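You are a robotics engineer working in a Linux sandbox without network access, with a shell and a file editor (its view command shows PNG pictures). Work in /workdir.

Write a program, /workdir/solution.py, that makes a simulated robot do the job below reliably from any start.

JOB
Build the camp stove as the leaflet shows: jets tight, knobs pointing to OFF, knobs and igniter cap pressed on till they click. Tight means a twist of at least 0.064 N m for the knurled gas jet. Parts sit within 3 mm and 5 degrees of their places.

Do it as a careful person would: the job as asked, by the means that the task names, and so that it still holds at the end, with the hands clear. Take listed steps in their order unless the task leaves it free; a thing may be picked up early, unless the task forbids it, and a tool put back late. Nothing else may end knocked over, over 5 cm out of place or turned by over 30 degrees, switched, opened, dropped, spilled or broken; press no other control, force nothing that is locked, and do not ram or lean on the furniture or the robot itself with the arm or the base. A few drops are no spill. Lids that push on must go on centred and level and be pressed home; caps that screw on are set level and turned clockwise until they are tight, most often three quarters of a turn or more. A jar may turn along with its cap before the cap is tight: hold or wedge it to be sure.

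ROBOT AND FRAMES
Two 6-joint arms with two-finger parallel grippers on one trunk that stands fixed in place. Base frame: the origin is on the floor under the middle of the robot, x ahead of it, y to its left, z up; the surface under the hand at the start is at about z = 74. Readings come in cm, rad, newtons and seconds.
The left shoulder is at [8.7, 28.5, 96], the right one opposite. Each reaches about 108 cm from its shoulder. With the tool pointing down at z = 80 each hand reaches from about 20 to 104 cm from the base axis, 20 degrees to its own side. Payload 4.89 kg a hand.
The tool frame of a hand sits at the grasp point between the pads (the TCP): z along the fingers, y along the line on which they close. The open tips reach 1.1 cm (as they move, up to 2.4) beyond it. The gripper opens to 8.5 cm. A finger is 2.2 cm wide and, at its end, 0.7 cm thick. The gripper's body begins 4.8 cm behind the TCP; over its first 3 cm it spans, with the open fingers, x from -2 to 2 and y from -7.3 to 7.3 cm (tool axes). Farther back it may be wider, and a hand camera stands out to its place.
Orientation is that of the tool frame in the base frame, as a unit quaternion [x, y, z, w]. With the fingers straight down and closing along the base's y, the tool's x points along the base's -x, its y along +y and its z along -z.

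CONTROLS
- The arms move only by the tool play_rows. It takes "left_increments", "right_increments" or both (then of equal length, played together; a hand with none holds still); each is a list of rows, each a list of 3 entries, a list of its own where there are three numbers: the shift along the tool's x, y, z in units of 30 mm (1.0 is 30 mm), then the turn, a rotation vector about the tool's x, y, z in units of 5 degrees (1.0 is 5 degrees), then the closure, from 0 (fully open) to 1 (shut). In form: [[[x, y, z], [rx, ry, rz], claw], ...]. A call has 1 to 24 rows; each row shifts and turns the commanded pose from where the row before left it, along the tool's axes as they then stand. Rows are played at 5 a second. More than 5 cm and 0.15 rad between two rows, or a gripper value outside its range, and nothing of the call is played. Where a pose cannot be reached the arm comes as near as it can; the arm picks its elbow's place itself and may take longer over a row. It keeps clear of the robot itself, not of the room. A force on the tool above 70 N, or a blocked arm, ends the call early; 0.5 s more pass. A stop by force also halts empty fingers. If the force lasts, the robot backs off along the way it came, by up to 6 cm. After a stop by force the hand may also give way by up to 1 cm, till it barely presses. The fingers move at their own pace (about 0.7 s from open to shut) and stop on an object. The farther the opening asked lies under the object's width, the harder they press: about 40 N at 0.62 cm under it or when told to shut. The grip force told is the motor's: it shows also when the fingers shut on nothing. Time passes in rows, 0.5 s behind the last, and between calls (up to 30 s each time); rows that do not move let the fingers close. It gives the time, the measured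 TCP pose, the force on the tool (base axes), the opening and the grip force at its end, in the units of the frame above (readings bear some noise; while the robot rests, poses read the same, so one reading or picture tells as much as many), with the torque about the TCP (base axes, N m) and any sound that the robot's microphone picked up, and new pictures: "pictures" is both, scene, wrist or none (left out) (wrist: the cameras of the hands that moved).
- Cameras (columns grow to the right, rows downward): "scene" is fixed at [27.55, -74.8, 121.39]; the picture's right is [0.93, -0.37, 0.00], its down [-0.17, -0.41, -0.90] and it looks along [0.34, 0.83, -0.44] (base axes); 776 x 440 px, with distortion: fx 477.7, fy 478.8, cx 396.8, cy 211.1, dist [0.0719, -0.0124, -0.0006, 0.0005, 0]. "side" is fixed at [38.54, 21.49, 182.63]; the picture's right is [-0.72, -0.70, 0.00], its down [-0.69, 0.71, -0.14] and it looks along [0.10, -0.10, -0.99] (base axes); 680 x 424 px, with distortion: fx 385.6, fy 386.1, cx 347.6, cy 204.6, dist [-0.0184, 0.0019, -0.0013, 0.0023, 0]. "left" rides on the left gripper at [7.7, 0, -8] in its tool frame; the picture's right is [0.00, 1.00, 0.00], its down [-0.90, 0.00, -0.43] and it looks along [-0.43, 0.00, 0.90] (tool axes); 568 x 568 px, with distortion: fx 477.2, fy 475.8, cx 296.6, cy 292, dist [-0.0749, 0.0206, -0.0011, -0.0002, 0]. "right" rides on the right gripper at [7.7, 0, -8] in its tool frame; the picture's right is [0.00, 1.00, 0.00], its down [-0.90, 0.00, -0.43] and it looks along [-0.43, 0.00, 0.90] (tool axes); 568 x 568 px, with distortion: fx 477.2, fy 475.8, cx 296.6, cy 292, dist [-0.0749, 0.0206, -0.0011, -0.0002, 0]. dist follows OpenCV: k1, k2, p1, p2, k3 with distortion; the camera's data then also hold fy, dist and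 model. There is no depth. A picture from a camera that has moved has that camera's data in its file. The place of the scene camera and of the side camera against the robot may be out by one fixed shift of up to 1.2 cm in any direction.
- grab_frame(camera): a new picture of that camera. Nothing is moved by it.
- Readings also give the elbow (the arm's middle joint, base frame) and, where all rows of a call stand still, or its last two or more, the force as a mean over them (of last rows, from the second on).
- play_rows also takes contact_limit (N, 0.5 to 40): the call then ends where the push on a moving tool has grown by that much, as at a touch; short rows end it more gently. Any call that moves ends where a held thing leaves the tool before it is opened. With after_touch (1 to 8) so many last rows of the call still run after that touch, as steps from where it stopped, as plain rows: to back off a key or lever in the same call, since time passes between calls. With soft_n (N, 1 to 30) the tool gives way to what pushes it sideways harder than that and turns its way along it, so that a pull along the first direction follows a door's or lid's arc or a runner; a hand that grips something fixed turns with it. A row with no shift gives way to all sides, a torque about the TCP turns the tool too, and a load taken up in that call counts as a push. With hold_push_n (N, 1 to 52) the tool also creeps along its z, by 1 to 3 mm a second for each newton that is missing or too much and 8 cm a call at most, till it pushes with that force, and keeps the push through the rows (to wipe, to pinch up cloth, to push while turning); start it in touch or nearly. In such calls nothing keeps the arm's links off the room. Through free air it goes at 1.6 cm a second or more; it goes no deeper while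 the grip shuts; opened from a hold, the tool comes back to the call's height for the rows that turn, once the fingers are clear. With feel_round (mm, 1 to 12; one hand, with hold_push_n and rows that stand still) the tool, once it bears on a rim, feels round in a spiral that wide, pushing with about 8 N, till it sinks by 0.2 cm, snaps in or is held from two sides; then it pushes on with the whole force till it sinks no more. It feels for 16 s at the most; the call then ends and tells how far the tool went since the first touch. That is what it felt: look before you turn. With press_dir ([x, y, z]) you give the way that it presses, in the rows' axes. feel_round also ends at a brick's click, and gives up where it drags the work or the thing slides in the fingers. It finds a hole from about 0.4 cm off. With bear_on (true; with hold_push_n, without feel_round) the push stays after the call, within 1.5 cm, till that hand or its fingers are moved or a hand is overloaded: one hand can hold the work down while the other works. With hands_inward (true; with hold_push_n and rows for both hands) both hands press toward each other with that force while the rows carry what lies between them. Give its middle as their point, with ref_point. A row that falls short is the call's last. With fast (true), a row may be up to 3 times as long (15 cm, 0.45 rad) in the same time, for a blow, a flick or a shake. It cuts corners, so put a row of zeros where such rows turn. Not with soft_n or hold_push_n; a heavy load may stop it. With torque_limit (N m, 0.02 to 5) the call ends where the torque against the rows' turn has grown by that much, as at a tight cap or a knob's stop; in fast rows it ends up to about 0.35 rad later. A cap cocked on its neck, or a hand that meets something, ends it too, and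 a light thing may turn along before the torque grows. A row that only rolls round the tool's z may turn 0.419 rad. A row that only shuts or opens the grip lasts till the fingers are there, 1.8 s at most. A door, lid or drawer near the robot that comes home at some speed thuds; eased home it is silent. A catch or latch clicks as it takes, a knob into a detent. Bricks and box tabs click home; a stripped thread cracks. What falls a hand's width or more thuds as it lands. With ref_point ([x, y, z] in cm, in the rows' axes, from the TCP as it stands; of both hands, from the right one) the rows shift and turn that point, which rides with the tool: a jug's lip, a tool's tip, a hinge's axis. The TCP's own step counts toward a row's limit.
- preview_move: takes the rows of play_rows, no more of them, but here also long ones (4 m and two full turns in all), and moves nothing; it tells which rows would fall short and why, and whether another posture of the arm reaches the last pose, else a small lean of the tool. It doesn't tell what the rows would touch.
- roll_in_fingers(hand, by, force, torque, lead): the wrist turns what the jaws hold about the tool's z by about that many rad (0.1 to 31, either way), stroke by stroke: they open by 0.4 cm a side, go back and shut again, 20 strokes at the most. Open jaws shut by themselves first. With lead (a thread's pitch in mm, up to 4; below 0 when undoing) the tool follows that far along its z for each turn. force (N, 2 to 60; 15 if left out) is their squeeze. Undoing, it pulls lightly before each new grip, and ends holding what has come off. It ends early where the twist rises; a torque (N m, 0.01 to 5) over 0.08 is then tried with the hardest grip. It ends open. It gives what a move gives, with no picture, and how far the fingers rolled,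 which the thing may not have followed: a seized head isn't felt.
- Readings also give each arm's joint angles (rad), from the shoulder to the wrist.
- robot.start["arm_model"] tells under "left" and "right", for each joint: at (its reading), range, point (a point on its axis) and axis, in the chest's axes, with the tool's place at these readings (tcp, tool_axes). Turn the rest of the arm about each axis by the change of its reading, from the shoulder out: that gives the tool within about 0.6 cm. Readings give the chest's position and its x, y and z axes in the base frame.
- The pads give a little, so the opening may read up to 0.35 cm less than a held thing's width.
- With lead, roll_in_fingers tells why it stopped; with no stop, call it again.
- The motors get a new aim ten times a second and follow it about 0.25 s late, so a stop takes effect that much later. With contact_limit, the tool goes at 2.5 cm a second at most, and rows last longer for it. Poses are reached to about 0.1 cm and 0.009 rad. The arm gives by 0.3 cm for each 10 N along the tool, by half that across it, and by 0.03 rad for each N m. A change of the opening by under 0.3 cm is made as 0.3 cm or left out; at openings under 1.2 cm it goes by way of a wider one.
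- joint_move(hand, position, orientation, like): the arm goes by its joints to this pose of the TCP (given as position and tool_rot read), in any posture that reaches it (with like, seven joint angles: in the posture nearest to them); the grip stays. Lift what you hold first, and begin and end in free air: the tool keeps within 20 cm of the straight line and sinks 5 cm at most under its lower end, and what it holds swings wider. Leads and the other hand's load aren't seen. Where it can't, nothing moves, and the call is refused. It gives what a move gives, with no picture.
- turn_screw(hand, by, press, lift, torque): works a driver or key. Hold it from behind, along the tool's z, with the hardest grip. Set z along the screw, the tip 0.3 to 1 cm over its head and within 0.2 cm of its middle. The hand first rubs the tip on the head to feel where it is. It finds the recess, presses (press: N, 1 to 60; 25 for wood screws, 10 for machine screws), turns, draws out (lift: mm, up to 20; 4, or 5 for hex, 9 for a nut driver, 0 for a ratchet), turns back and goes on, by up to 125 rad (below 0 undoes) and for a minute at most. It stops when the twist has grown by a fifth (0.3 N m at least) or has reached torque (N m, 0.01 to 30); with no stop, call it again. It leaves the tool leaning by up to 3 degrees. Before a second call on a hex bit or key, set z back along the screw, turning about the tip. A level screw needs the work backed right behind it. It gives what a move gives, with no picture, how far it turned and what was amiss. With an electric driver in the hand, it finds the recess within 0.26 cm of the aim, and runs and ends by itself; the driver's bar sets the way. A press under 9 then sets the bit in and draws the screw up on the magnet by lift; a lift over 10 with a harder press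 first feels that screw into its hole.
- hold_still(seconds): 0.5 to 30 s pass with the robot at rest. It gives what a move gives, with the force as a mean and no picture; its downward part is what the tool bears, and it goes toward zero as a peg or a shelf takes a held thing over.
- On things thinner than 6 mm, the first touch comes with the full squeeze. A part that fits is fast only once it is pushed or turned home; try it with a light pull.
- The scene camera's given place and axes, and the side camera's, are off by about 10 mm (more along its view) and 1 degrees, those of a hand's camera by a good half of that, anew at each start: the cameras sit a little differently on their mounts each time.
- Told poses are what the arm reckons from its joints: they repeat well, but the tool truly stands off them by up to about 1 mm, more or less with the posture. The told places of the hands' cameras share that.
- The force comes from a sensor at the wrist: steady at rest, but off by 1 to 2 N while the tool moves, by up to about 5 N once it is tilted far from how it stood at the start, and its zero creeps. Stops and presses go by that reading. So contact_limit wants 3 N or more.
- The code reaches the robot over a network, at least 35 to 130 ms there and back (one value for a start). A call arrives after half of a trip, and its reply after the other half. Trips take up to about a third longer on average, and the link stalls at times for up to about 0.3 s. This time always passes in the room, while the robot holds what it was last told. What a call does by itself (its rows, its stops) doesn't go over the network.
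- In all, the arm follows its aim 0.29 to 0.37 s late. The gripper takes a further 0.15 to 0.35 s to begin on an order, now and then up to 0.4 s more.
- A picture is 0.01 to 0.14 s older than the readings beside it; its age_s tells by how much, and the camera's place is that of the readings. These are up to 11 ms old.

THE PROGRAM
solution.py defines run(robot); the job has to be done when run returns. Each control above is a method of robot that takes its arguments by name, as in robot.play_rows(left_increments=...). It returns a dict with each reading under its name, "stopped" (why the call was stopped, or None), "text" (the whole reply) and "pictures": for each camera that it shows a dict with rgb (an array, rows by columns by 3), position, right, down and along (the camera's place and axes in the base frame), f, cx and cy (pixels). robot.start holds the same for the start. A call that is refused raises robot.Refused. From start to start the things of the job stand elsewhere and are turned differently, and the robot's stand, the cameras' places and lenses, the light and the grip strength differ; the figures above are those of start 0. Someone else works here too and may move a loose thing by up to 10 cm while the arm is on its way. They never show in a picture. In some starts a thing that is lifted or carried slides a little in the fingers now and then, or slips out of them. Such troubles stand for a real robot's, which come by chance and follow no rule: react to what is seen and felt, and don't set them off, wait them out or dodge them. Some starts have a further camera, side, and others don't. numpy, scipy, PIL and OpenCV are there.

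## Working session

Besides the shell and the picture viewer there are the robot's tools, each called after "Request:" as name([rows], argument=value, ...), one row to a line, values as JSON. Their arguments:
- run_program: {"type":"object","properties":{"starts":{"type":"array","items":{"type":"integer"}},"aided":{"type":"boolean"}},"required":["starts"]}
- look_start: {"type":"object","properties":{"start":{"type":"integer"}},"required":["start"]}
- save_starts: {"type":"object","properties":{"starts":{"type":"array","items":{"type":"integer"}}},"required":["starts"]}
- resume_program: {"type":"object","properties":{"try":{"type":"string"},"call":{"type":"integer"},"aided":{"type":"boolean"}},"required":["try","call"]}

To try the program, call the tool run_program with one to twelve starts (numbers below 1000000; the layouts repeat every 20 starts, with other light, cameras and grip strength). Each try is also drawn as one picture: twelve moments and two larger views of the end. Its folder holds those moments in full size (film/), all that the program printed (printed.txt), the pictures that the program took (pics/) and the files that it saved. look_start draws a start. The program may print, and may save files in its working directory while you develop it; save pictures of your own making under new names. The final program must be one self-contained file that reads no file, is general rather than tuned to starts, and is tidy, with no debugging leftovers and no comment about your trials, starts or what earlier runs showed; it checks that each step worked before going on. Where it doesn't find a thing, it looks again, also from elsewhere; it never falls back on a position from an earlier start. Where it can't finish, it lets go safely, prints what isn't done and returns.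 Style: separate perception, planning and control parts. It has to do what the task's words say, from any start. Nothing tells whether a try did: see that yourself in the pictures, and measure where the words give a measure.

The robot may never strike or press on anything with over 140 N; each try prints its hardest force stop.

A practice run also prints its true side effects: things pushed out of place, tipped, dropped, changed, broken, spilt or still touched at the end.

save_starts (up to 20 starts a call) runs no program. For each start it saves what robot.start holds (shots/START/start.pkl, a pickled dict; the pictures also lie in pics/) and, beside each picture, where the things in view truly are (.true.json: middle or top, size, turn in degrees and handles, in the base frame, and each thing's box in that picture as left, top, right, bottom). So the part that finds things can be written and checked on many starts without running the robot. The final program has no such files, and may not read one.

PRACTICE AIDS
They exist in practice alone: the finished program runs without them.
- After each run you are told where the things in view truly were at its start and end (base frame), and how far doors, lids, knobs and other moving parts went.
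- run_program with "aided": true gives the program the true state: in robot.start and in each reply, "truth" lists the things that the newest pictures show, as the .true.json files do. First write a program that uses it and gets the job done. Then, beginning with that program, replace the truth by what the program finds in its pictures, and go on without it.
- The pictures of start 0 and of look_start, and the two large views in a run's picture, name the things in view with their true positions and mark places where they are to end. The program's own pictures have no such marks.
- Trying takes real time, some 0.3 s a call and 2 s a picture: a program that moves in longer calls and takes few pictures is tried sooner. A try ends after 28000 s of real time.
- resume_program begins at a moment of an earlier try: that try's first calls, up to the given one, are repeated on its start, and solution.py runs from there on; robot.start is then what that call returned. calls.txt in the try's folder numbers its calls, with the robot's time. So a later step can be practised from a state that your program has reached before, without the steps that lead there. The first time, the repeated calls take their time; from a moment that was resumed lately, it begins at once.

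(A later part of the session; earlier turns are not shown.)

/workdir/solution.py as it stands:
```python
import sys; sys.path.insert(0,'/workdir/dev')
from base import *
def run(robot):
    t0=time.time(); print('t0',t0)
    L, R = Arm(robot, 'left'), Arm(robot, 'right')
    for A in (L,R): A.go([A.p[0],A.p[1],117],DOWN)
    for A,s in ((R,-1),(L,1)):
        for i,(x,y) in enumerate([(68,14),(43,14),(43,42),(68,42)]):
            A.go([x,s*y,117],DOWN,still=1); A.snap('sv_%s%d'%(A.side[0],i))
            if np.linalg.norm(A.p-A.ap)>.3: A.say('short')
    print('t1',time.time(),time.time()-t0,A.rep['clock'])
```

```bash
cd /workdir && cat runs/009_start0/solution.py; cat runs/008_start0/solution.py; cat runs/006_start0/solution.py; cut -c1-250 runs/006_start0/printed.txt | head -40
```

```text
import numpy as np, cv2, pickle, time
from scipy.spatial.transform import Rotation as Rot
np.set_printoptions(precision=3, suppress=True, linewidth=200)
DOWN = np.diag([-1., 1., -1.]); Z=np.array([0,0,1.])
def rz(a): return Rot.from_euler('z', a, degrees=True).as_matrix()
def ry(a): return Rot.from_euler('y', a, degrees=True).as_matrix()
def rx(a): return Rot.from_euler('x', a, degrees=True).as_matrix()
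class Arm:
    def __init__(s, robot, side):
        s.r, s.side = robot, side
        s.take(robot.start); s.sync(); s.claw=0 if s.w>8.4 else min(1,1-(s.w-.7)/8.5) if robot.start[side+'_gripper_force']>5 else 1-s.w/8.5
    def sync(s): s.ap,s.aR=s.p.copy(),s.R.copy()
    def take(s, rep):
        s.rep = rep
        s.p = np.array(rep[s.side + '_position'], float)
        s.R = Rot.from_quat(rep[s.side + '_tool_rot']).as_matrix()
        s.f = np.array(rep[s.side + '_ft_force']); s.m = np.array(rep[s.side + '_moment'])
        s.w = rep[s.side + '_gripper_width']; s.g=rep[s.side+'_gripper_force']
        return rep
    def rows(s, p, R, claw, step=4., ang=.13):
        rv = Rot.from_matrix(s.aR.T @ R).as_rotvec()
        d = np.array(p, float) - s.ap
        n = max(1, int(np.ceil(max(np.linalg.norm(d) / step, np.linalg.norm(rv) / ang))))
        out = []
        for i in range(n):
            Ri = s.aR @ Rot.from_rotvec(rv * i / n).as_matrix()
            out.append([list(Ri.T @ d / n / 3), list(np.degrees(rv / n) / 5), claw])
        return out
    def play(s, rows, **k):
        return s.take(s.r.play_rows(**{s.side + '_increments': rows}, **k))
    def go(s, p, R=None, claw=None, step=4., still=0, **k):
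        R = s.aR if R is None else R
        if claw is not None: s.claw = claw
        rows = s.rows(p, R, s.claw, step)+[[[0,0,0],[0,0,0],s.claw]]*still
        p0=s.ap; s.ap,s.aR=np.array(p,float),R
        for i in range(0, len(rows), 24):
            rep = s.play(rows[i:i + 24], **k)
            if rep['stopped']:
                d=s.ap-p0; d/=np.linalg.norm(d)+1e-9
                if 'on the row' in rep['stopped']: s.ap=p0+d*((s.p-p0)@d)
                else: print('STOP', rep['stopped']); s.sync()
                break
        return rep
    def grip(s,w):
        s.claw=float(np.clip(1-w/8.5,0,1)); return s.play([[[0,0,0],[0,0,0],s.claw]])
    def say(s,t):
        extra=[l for l in s.rep['text'].split('\n') if not l.startswith(('left','right','chest','clock')) and 'as was asked' not in l]+['TOUCH']*bool(s.rep['stopped'])
        print(t,'p',s.p,'err',s.p-s.ap,'rot',np.degrees(Rot.from_matrix(s.R@s.aR.T).as_rotvec()).round(1),'f',s.f,'m',s.m,'w',s.w,s.g,*extra)
    def snap(s, name, **kw):
        rep = s.r.grab_frame(camera=s.side)
        pic = rep['pictures'][s.side]
        pickle.dump(dict(pic=pic, p=s.p, R=s.R, truth=rep.get('truth'),**kw), open(name + '.pkl', 'wb'))
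        return pic
    def view(s, target, dist, R):
        along = R @ np.array([-.43, 0, .9028])
        cam = np.array(target) - along * dist
        s.go(cam - R @ np.array([7.7, 0, -8]), R, still=1)
def tip(w): return 1.1+.95*(np.sqrt(5.715**2-(w/2-.51)**2)-4.32)

O=np.array([56.318,3.975,78.835]); U=rz(-88.6)[:,0]; W=rz(-88.6)[:,1]
def S(u,v,h=0): return O+u*U+v*W+h*Z
def fix(A):
    e=A.p-A.ap; A.ap=A.ap+e*[1,1,0]
def pick(A,xy,d,z0,R=DOWN,name=''):
    A.go([*xy,96],R); A.grip(d+2)
    g=np.array([*xy,74+tip(d)+z0])
    A.go(g+2*Z,still=1); A.go(g,step=.5,contact_limit=8)
    A.grip(d-.8); A.say('shut '+name); off=np.array([*xy,74])-A.p; A.off=A.aR.T@off
    A.go([*xy,96])
def put(A,seat,R,gap,lim=5):
    t=seat-R@A.off
    A.go([t[0],t[1],96],R); A.go(t+(gap+.5)*Z,still=2); A.say('over'); 
    A.go(t-.3*Z,step=.1,contact_limit=lim); A.say('touch'); print('   height',(A.p+A.R@A.off-seat))
    return t
import sys; sys.path.insert(0,'/workdir/dev')
import cam
X=np.load('/workdir/dev/cal0.npy'); M={'left':X[7:13],'right':X[13:19]}
def d(a): return rz(a)[:,0]
def plate(A,xy,yaw,h,t,depth,along=0):
  for k in range(3):
    R=rz(yaw)@DOWN; foot=np.array([*xy,74.5]); g=foot+(h-depth+tip(t))*Z+along*d(yaw)
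    A.go([g[0],g[1],96],R); A.grip(2.2); A.go(g+(depth+.8)*Z,still=1); A.go(g,step=.5,contact_limit=6)
    A.grip(0); A.off=A.aR.T@(foot-A.p); A.off[1]=0
    A.go([g[0],g[1],g[2]+8],still=1)
    if A.w>.15: break
def down(A,seat,R,gap,name,err):
    t=seat-R@A.off+err
    A.go([t[0],t[1],max(A.ap[2],t[2]+8)],R); A.go(t+(gap+1.5)*Z,still=1); A.go(t+(gap+.4)*Z-(A.p-A.ap)*[1,1,0],still=2)
    A.go(A.ap-(gap+.7)*Z,step=.15,contact_limit=4); A.say('touch '+name); print('   height',(A.p+A.R@A.off-seat))
    t0=A.rep['clock']
    A.play([[[0,0,0],[0,0,0],A.claw]]*2,hold_push_n=8,feel_round=3); A.sync(); A.say('feel'); print('   height',(A.p+A.R@A.off-seat),A.rep['clock']-t0)
    A.go(A.ap+.5*Z,still=1); A.say('up')
    return t-err
def trials(A,t,R,name):
    for i,mode in enumerate(['plain','twist','stage','push','twist+stage']*3):
        A.go(t+.4*Z,R,still=1); A.go(t-.3*Z-(A.p-A.ap)*[1,1,0],step=.15,contact_limit=3); m0=A.m[2]
        if 'twist' in mode: A.go(A.ap,rz(1.)@R,still=1)
        if 'push' in mode: A.go(A.ap-.2*Z,still=1)
        A.say(mode); m=A.m[2]-m0
        if 'stage' in mode: A.grip(.8); print('   w',A.w)
        A.grip(2.6); A.take(A.r.hold_still(seconds=1)); A.snap('%s%02d'%(name,i),mode=mode,m=m)
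        A.go(A.ap,R); A.grip(0)
def run(robot):
    t0=time.time()
    L, R = Arm(robot, 'left'), Arm(robot, 'right')
    plate(R,(np.array([71.6,-22.7,0])-.28*d(80.5))[:2],-9.5,9.5,.3,2.4)
    if R.w>.15:
        R.go([56,-13,100],DOWN); L.view(R.ap+[-5,0,-8],17,rz(90)@ry(-60)@rz(180)@DOWN) if 0 else None
        t=down(R,S(17.1,.8),rz(1.4)@DOWN,1.4,'shield',U*.15); trials(R,t,rz(1.4)@DOWN,'sh'); R.grip(2.4); R.go(R.ap+15*Z)
    R.go([50,-40,105],DOWN)
    plate(L,(67.7,33.9),-5.2,6.4,.4,1.6)
    t=down(L,S(-8,1.2),rz(-88.6)@DOWN,1.,'long',U*.15); trials(L,t,rz(-88.6)@DOWN,'lg')
    print(time.time()-t0)
import numpy as np, cv2, pickle, time
from scipy.spatial.transform import Rotation as Rot
np.set_printoptions(precision=3, suppress=True, linewidth=200)
DOWN = np.diag([-1., 1., -1.]); Z=np.array([0,0,1.])
def rz(a): return Rot.from_euler('z', a, degrees=True).as_matrix()
def ry(a): return Rot.from_euler('y', a, degrees=True).as_matrix()
def rx(a): return Rot.from_euler('x', a, degrees=True).as_matrix()
class Arm:
    def __init__(s, robot, side):
        s.r, s.side = robot, side
        s.take(robot.start); s.sync(); s.claw=0 if s.w>8.4 else min(1,1-(s.w-.7)/8.5) if robot.start[side+'_gripper_force']>5 else 1-s.w/8.5
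    def sync(s): s.ap,s.aR=s.p.copy(),s.R.copy()
    def take(s, rep):
        s.rep = rep
        s.p = np.array(rep[s.side + '_position'], float)
        s.R = Rot.from_quat(rep[s.side + '_tool_rot']).as_matrix()
        s.f = np.array(rep[s.side + '_ft_force']); s.m = np.array(rep[s.side + '_moment'])
        s.w = rep[s.side + '_gripper_width']; s.g=rep[s.side+'_gripper_force']
        return rep
    def rows(s, p, R, claw, step=4., ang=.13):
        rv = Rot.from_matrix(s.aR.T @ R).as_rotvec()
        d = np.array(p, float) - s.ap
        n = max(1, int(np.ceil(max(np.linalg.norm(d) / step, np.linalg.norm(rv) / ang))))
        out = []
        for i in range(n):
            Ri = s.aR @ Rot.from_rotvec(rv * i / n).as_matrix()
            out.append([list(Ri.T @ d / n / 3), list(np.degrees(rv / n) / 5), claw])
        return out
    def play(s, rows, **k):
        return s.take(s.r.play_rows(**{s.side + '_increments': rows}, **k))
    def go(s, p, R=None, claw=None, step=4., still=0, **k):
        R = s.aR if R is None else R
        if claw is not None: s.claw = claw
        rows = s.rows(p, R, s.claw, step)+[[[0,0,0],[0,0,0],s.claw]]*still
        p0=s.ap; s.ap,s.aR=np.array(p,float),R
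        for i in range(0, len(rows), 24):
            rep = s.play(rows[i:i + 24], **k)
            if rep['stopped']:
                d=s.ap-p0; d/=np.linalg.norm(d)+1e-9
                if 'on the row' in rep['stopped']: s.ap=p0+d*((s.p-p0)@d)
                else: print('STOP', rep['stopped']); s.sync()
                break
        return rep
    def grip(s,w):
        s.claw=float(np.clip(1-w/8.5,0,1)); return s.play([[[0,0,0],[0,0,0],s.claw]])
    def say(s,t):
        extra=[l for l in s.rep['text'].split('\n') if not l.startswith(('left','right','chest','clock')) and 'as was asked' not in l]+['TOUCH']*bool(s.rep['stopped'])
        print(t,'p',s.p,'err',s.p-s.ap,'rot',np.degrees(Rot.from_matrix(s.R@s.aR.T).as_rotvec()).round(1),'f',s.f,'m',s.m,'w',s.w,s.g,*extra)
    def snap(s, name, **kw):
        rep = s.r.grab_frame(camera=s.side)
        pic = rep['pictures'][s.side]
        pickle.dump(dict(pic=pic, p=s.p, R=s.R, truth=rep.get('truth'),**kw), open(name + '.pkl', 'wb'))
        return pic
    def view(s, target, dist, R):
        along = R @ np.array([-.43, 0, .9028])
        cam = np.array(target) - along * dist
        s.go(cam - R @ np.array([7.7, 0, -8]), R, still=1)
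def tip(w): return 1.1+.95*(np.sqrt(5.715**2-(w/2-.51)**2)-4.32)

O=np.array([56.318,3.975,78.835]); U=rz(-88.6)[:,0]; W=rz(-88.6)[:,1]
def S(u,v,h=0): return O+u*U+v*W+h*Z
def fix(A):
    e=A.p-A.ap; A.ap=A.ap+e*[1,1,0]
def pick(A,xy,d,z0,R=DOWN,name=''):
    A.go([*xy,96],R); A.grip(d+2)
    g=np.array([*xy,74+tip(d)+z0])
    A.go(g+2*Z,still=1); A.go(g,step=.5,contact_limit=8)
    A.grip(d-.8); A.say('shut '+name); off=np.array([*xy,74])-A.p; A.off=A.aR.T@off
    A.go([*xy,96])
def put(A,seat,R,gap,lim=5):
    t=seat-R@A.off
    A.go([t[0],t[1],96],R); A.go(t+(gap+.5)*Z,still=2); A.say('over'); 
    A.go(t-.3*Z,step=.1,contact_limit=lim); A.say('touch'); print('   height',(A.p+A.R@A.off-seat))
    return t
def d(a): return rz(a)[:,0]
def plate(A,xy,yaw,h,t,depth,along=0):
  for k in range(3):
    R=rz(yaw)@DOWN; foot=np.array([*xy,74.5]); g=foot+(h-depth+tip(t))*Z+along*d(yaw)
    A.go([g[0],g[1],96],R); A.grip(2.2); A.go(g+(depth+.8)*Z,still=1); A.go(g,step=.5,contact_limit=6)
    A.grip(0); A.off=A.aR.T@(foot-A.p); A.off[1]=0
    A.go([g[0],g[1],100],still=1)
    if A.w>.15: break
def down(A,seat,R,gap,name):
    t=seat-R@A.off
    A.go([t[0],t[1],max(A.ap[2],t[2]+8)],R); A.go(t+(gap+1.5)*Z,still=1); A.go(t+(gap+.4)*Z-(A.p-A.ap)*[1,1,0],still=2)
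    A.go(A.ap-(gap+.7)*Z,step=.15,contact_limit=4); A.say('touch '+name); print('   height',(A.p+A.R@A.off-seat))
def press(A,n):
    for k in range(n):
        A.go(A.ap-.2*Z,still=2); A.say('press'); 
        ks=set(A.rep)-K
        if ks or 'click' in A.rep['text']: print(ks,A.rep['text'])
def run(robot):
    global K
    t0=time.time()
    L, R = Arm(robot, 'left'), Arm(robot, 'right')
    R.go([50,-40,105],DOWN)
    pick(L,(39.29,10.95),3.2,.5,R=rz(-65.2)@DOWN,name='knob'); down(L,S(-8,-7.4),rz(91.4)@DOWN,1.05,'knob'); K=set(L.rep)|{'left_mean force'}; print(K)
    L.grip(4.6); L.go(L.ap+3*Z); L.grip(.8); L.snap('knob_set'); L.go(S(-8,-7.4,1.8+2.42-.3),step=.15,contact_limit=4); L.say('top'); press(L,9); L.go(L.ap+4*Z); L.go(S(-8,-7.4,1.8+2.42-.3),step=.15,contact_limit=4); L.say('top'); L.go(L.ap+15*Z); L.go([50,40,105],DOWN)
    pick(R,(40.92,-13.16),1.8,.4,name='cap'); down(R,S(0,-7.4),DOWN,1.05,'cap')
    R.grip(3.2); R.go(R.ap+3*Z); R.grip(0); R.go(S(0,-7.4,1.4+2.4-.3),step=.15,contact_limit=4); R.say('top'); press(R,8); R.go(R.ap+4*Z); R.go(S(0,-7.4,1.4+2.4-.3),step=.15,contact_limit=4); R.say('top'); R.go(R.ap+15*Z)
    for i,(xy,seat,yaw) in enumerate([((71.6,-22.7),S(7.8,9.1),91.4),((71.0,-26.3),S(17.1,.8),1.4)]):
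        plate(R,(np.array([*xy,0])-.28*d(80.5))[:2],-9.5,9.5,.3,2.4); down(R,seat,rz(yaw)@DOWN,1.4,'shield')
        for k in range(2):
            if k: R.go(R.ap-5*Z); R.grip(0); R.say('regrip')
            R.grip(2.2); R.say('open'); R.go(R.ap+5*Z,still=3); R.snap('sh%d%d'%(i,k))
        R.go(R.ap+10*Z)
    R.go([50,-40,105],DOWN)
    plate(L,(67.7,33.9),-5.2,6.4,.4,1.6); L.snap('long_own'); down(L,S(-8,1.2),rz(-88.6)@DOWN,1.,'long')
    L.grip(2.2); L.go(L.ap+5*Z,still=3); L.snap('long_set'); L.go(L.ap+10*Z)
    plate(L,(67.35,30.3),-5.2,6.4,.4,1.6,along=-1.9); down(L,S(-8,1.2),rz(1.4)@DOWN,1.,'short')
    L.grip(2.2); L.go(L.ap+5*Z,still=3); L.snap('short_set'); L.go(L.ap+10*Z)
    L.grip(8.5); L.view(S(0,2,2),38,ry(20)@DOWN); L.snap('end1')
    print(time.time()-t0)
import numpy as np, cv2, pickle, time
from scipy.spatial.transform import Rotation as Rot
np.set_printoptions(precision=3, suppress=True, linewidth=200)
DOWN = np.diag([-1., 1., -1.]); Z=np.array([0,0,1.])
def rz(a): return Rot.from_euler('z', a, degrees=True).as_matrix()
def ry(a): return Rot.from_euler('y', a, degrees=True).as_matrix()
def rx(a): return Rot.from_euler('x', a, degrees=True).as_matrix()
class Arm:
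    def __init__(s, robot, side):
        s.r, s.side = robot, side
        s.take(robot.start); s.sync(); s.claw=0 if s.w>8.4 else min(1,1-(s.w-.7)/8.5) if robot.start[side+'_gripper_force']>5 else 1-s.w/8.5
    def sync(s): s.ap,s.aR=s.p.copy(),s.R.copy()
    def take(s, rep):
        s.rep = rep
        s.p = np.array(rep[s.side + '_position'], float)
        s.R = Rot.from_quat(rep[s.side + '_tool_rot']).as_matrix()
        s.f = np.array(rep[s.side + '_ft_force']); s.m = np.array(rep[s.side + '_moment'])
        s.w = rep[s.side + '_gripper_width']; s.g=rep[s.side+'_gripper_force']
        return rep
    def rows(s, p, R, claw, step=4., ang=.13):
        rv = Rot.from_matrix(s.aR.T @ R).as_rotvec()
        d = np.array(p, float) - s.ap
        n = max(1, int(np.ceil(max(np.linalg.norm(d) / step, np.linalg.norm(rv) / ang))))
        out = []
        for i in range(n):
            Ri = s.aR @ Rot.from_rotvec(rv * i / n).as_matrix()
            out.append([list(Ri.T @ d / n / 3), list(np.degrees(rv / n) / 5), claw])
        return out
    def play(s, rows, **k):
        return s.take(s.r.play_rows(**{s.side + '_increments': rows}, **k))
    def go(s, p, R=None, claw=None, step=4., still=0, **k):
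        R = s.aR if R is None else R
        if claw is not None: s.claw = claw
        rows = s.rows(p, R, s.claw, step)+[[[0,0,0],[0,0,0],s.claw]]*still
        p0=s.ap; s.ap,s.aR=np.array(p,float),R
        for i in range(0, len(rows), 24):
            rep = s.play(rows[i:i + 24], **k)
            if rep['stopped']:
                d=s.ap-p0; d/=np.linalg.norm(d)+1e-9
                if 'on the row' in rep['stopped']: s.ap=p0+d*((s.p-p0)@d)
                else: print('STOP', rep['stopped']); s.sync()
                break
        return rep
    def grip(s,w):
        s.claw=float(np.clip(1-w/8.5,0,1)); return s.play([[[0,0,0],[0,0,0],s.claw]])
    def say(s,t):
        extra=[l for l in s.rep['text'].split('\n') if not l.startswith(('left','right','chest','clock')) and 'as was asked' not in l]+['TOUCH']*bool(s.rep['stopped'])
        print(t,'p',s.p,'err',s.p-s.ap,'rot',np.degrees(Rot.from_matrix(s.R@s.aR.T).as_rotvec()).round(1),'f',s.f,'m',s.m,'w',s.w,s.g,*extra)
    def snap(s, name, **kw):
        rep = s.r.grab_frame(camera=s.side)
        pic = rep['pictures'][s.side]
        pickle.dump(dict(pic=pic, p=s.p, R=s.R, truth=rep.get('truth'),**kw), open(name + '.pkl', 'wb'))
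        return pic
    def view(s, target, dist, R):
        along = R @ np.array([-.43, 0, .9028])
        cam = np.array(target) - along * dist
        s.go(cam - R @ np.array([7.7, 0, -8]), R, still=1)
def tip(w): return 1.1+.95*(np.sqrt(5.715**2-(w/2-.51)**2)-4.32)

O=np.array([56.318,3.975,78.835]); U=rz(-88.6)[:,0]; W=rz(-88.6)[:,1]
def S(u,v,h=0): return O+u*U+v*W+h*Z
def fix(A):
    e=A.p-A.ap; A.ap=A.ap+e*[1,1,0]
def pick(A,xy,d,z0,R=DOWN,name=''):
    A.go([*xy,96],R); A.grip(d+2)
    g=np.array([*xy,74+tip(d)+z0])
    A.go(g+2*Z,still=1); A.go(g,step=.5,contact_limit=8)
    A.grip(d-.8); A.say('shut '+name); off=np.array([*xy,74])-A.p; A.off=A.aR.T@off
    A.go([*xy,96])
def put(A,seat,R,gap,lim=5):
    t=seat-R@A.off
    A.go([t[0],t[1],96],R); A.go(t+(gap+.5)*Z,still=2); A.say('over'); 
    A.go(t-.3*Z,step=.1,contact_limit=lim); A.say('touch'); print('   height',(A.p+A.R@A.off-seat))
    return t
def run(robot):
    t0=time.time()
    A=Arm(robot,'right'); A.go(A.ap,rz(-2)@DOWN,still=2); A.say('free')
    A.grip(.6); A.take(robot.hold_still(seconds=1)); A.say('grip')
    def turn(d,n):
        for k in range(n):
            A.go(A.ap,rz(-d)@A.aR,still=1); print(d,round(Rot.from_matrix(A.R@DOWN).as_euler('xyz',degrees=True)[2],1),A.m[2],A.p[2],[l for l in A.rep['text'].split('\n') if not l.startswith(('left','right','chest','clock'))])
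    turn(-4,10); turn(4,16); turn(10,10)
    print(time.time()-t0)
free p [57.71 -3.91 81.68] err [-0.01  0.01  0.  ] rot [ 0.3 -0.  -0.1] f [-0.2  0.  -0.4] m [-0.01 -0.01 -0.01] w 2.16 0.0
grip p [57.71 -3.9  81.68] err [-0.01  0.02  0.  ] rot [ 0.3 -0.   0.1] f [ 0.1  0.3 -0.3] m [0.02 0.   0.02] w 1.41 30.3
-4 1.6 -0.05 81.68 []
-4 5.8 -0.06 81.68 []
-4 9.6 -0.04 81.68 []
-4 13.8 -0.04 81.68 []
-4 17.5 -0.04 81.68 []
-4 21.6 -0.04 81.68 []
-4 25.5 -0.02 81.68 []
-4 29.7 -0.01 81.69 []
-4 33.5 0.0 81.69 []
-4 37.8 -0.02 81.69 []
4 33.9 0.01 81.69 []
4 30.0 0.0 81.69 []
4 25.9 -0.01 81.68 []
4 21.9 0.01 81.68 []
4 17.9 0.0 81.68 []
4 13.7 0.03 81.68 []
4 10.0 0.02 81.68 []
4 6.1 0.03 81.68 []
4 1.8 0.06 81.68 []
4 -2.1 0.03 81.68 []
4 -6.0 0.09 81.68 []
4 -10.2 0.1 81.68 []
4 -14.0 0.12 81.68 []
4 -17.9 0.16 81.68 []
4 -21.8 0.16 81.68 []
4 -26.1 0.11 81.68 []
10 -36.0 0.04 81.68 []
10 -46.2 0.01 81.68 []
10 -55.8 0.09 81.67 []
10 -66.0 0.09 81.68 []
10 -76.1 0.06 81.68 []
10 -86.0 0.05 81.68 []
10 -95.8 0.09 81.67 []
10 -105.8 0.13 81.67 []
10 -116.1 0.08 81.67 []
10 -126.1 0.04 81.67 []
66.54554033279419
```

View /workdir/start0/pics/000_side.png

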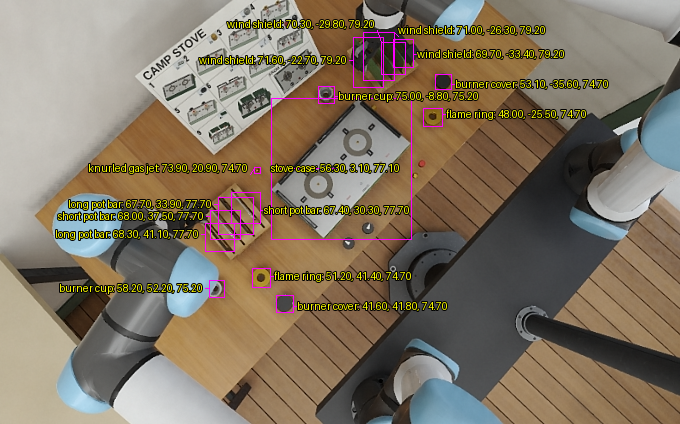

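```bash
cd /workdir && cut -c1-520 runs/009_start0/printed.txt | head -8; grep -h -o "stopped in.*" runs/00*/printed.txt | sed 's/row [0-9]*/row N/' | cut -c1-300 | sort | uniq -c; grep -h -i "heard" runs/00*/printed.txt | cut -c1-250 | head -5; head -8 runs/009_start0/calls.txt | cut -c1-200; cat start0/pics/000_left.json
```

```text
touch shield p [ 57.53 -13.29  89.72] err [-0.025 -0.001 -0.   ] rot [ 0.2  0.  -0. ] f [-1.4 -0.1  0.9] m [ 0.01 -0.19  0.  ] w 0.29 34.6 TOUCH
   height [-0.029 -0.152  1.365]
feel p [ 57.49 -13.02  88.3 ] err [0. 0. 0.] rot [0. 0. 0.] f [ 0.7 -0.5 -0.1] m [0.07 0.06 0.  ] w 0.29 35.2 the right tool went since the first touch: [-0.05, 0.26, -1.41] stopped in row 2 (right hand): it sank and bears again, or is held from two sides; the commanded pose is now the measured one TOUCH
   height [-0.088  0.08  -0.055] 5.399999999999999
up p [ 57.51 -13.04  88.77] err [ 0.02 -0.02 -0.03] rot [ 0.1  0.  -0. ] f [ 0.4  0.1 -0.8] m [-0.03  0.04  0.01] w 0.29 35.0
plain p [ 57.53 -13.12  88.28] err [-0.007  0.     0.   ] rot [ 0.1  0.1 -0. ] f [-0.6 -0.5  0.1] m [ 0.19 -0.06  0.01] w 0.29 34.8 TOUCH
twist p [ 57.54 -13.09  88.3 ] err [-0.005 -0.009 -0.011] rot [ 0.2  0.  -0.3] f [0.2 1.3 1. ] m [ 0.02  0.15 -0.18] w 0.32 35.1
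stage p [ 57.56 -13.08  88.28] err [ 0.022  0.006 -0.001] rot [-0.   0.1  0.1] f [-0.2 -0.8  1.8] m [ 0.09  0.15 -0.02] w 0.29 34.6 TOUCH
      1 stopped in row N (left hand): it sank and bears again, or is held from two sides; the commanded pose is now the measured one TOUCH
      2 stopped in row N (left hand): the held thing left the tool; the commanded pose is now the measured one
      1 stopped in row N (right hand): it sank and bears again, or is held from two sides; the commanded pose is now the measured one TOUCH
      8 stopped in row N (right hand): the force on the tool changed by as much as was asked; the commanded pose now lies on the row's line, as far along as the tool got
      1 stopped in row N (right hand): the held thing left the tool; the commanded pose is now the measured one
press p [48.99  3.92 82.78] err [0.063 0.123 0.669] rot [ 0.1 -0.1  0. ] f [-3.  -1.9 16.5] m [-0.21  0.09  0.01] w 0.0 30.0 heard: snap
{"right joints allow a turn about the tool's z of", 'heard', 'right_mean force'} clock: 77.9
heard: snap
1 1.3 s play_rows
2 3.1 s play_rows
3 4.6 s play_rows
4 6.6 s play_rows
5 7.9 s play_rows
6 9.1 s play_rows
7 11.0 s play_rows
8 11.8 s play_rows
{"position": [55.61, 39.58, 117.2], "right": [-0.0006, 1.0, -0.0009], "down": [0.9025, 0.0009, 0.4308], "along": [0.4308, -0.0006, -0.9025], "f": 477.2, "cx": 296.6, "cy": 292.0, "fy": 475.8, "dist": [-0.0749, 0.0206, -0.0011, -0.0002, 0], "model": "radial", "age_s": 0.036}
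```

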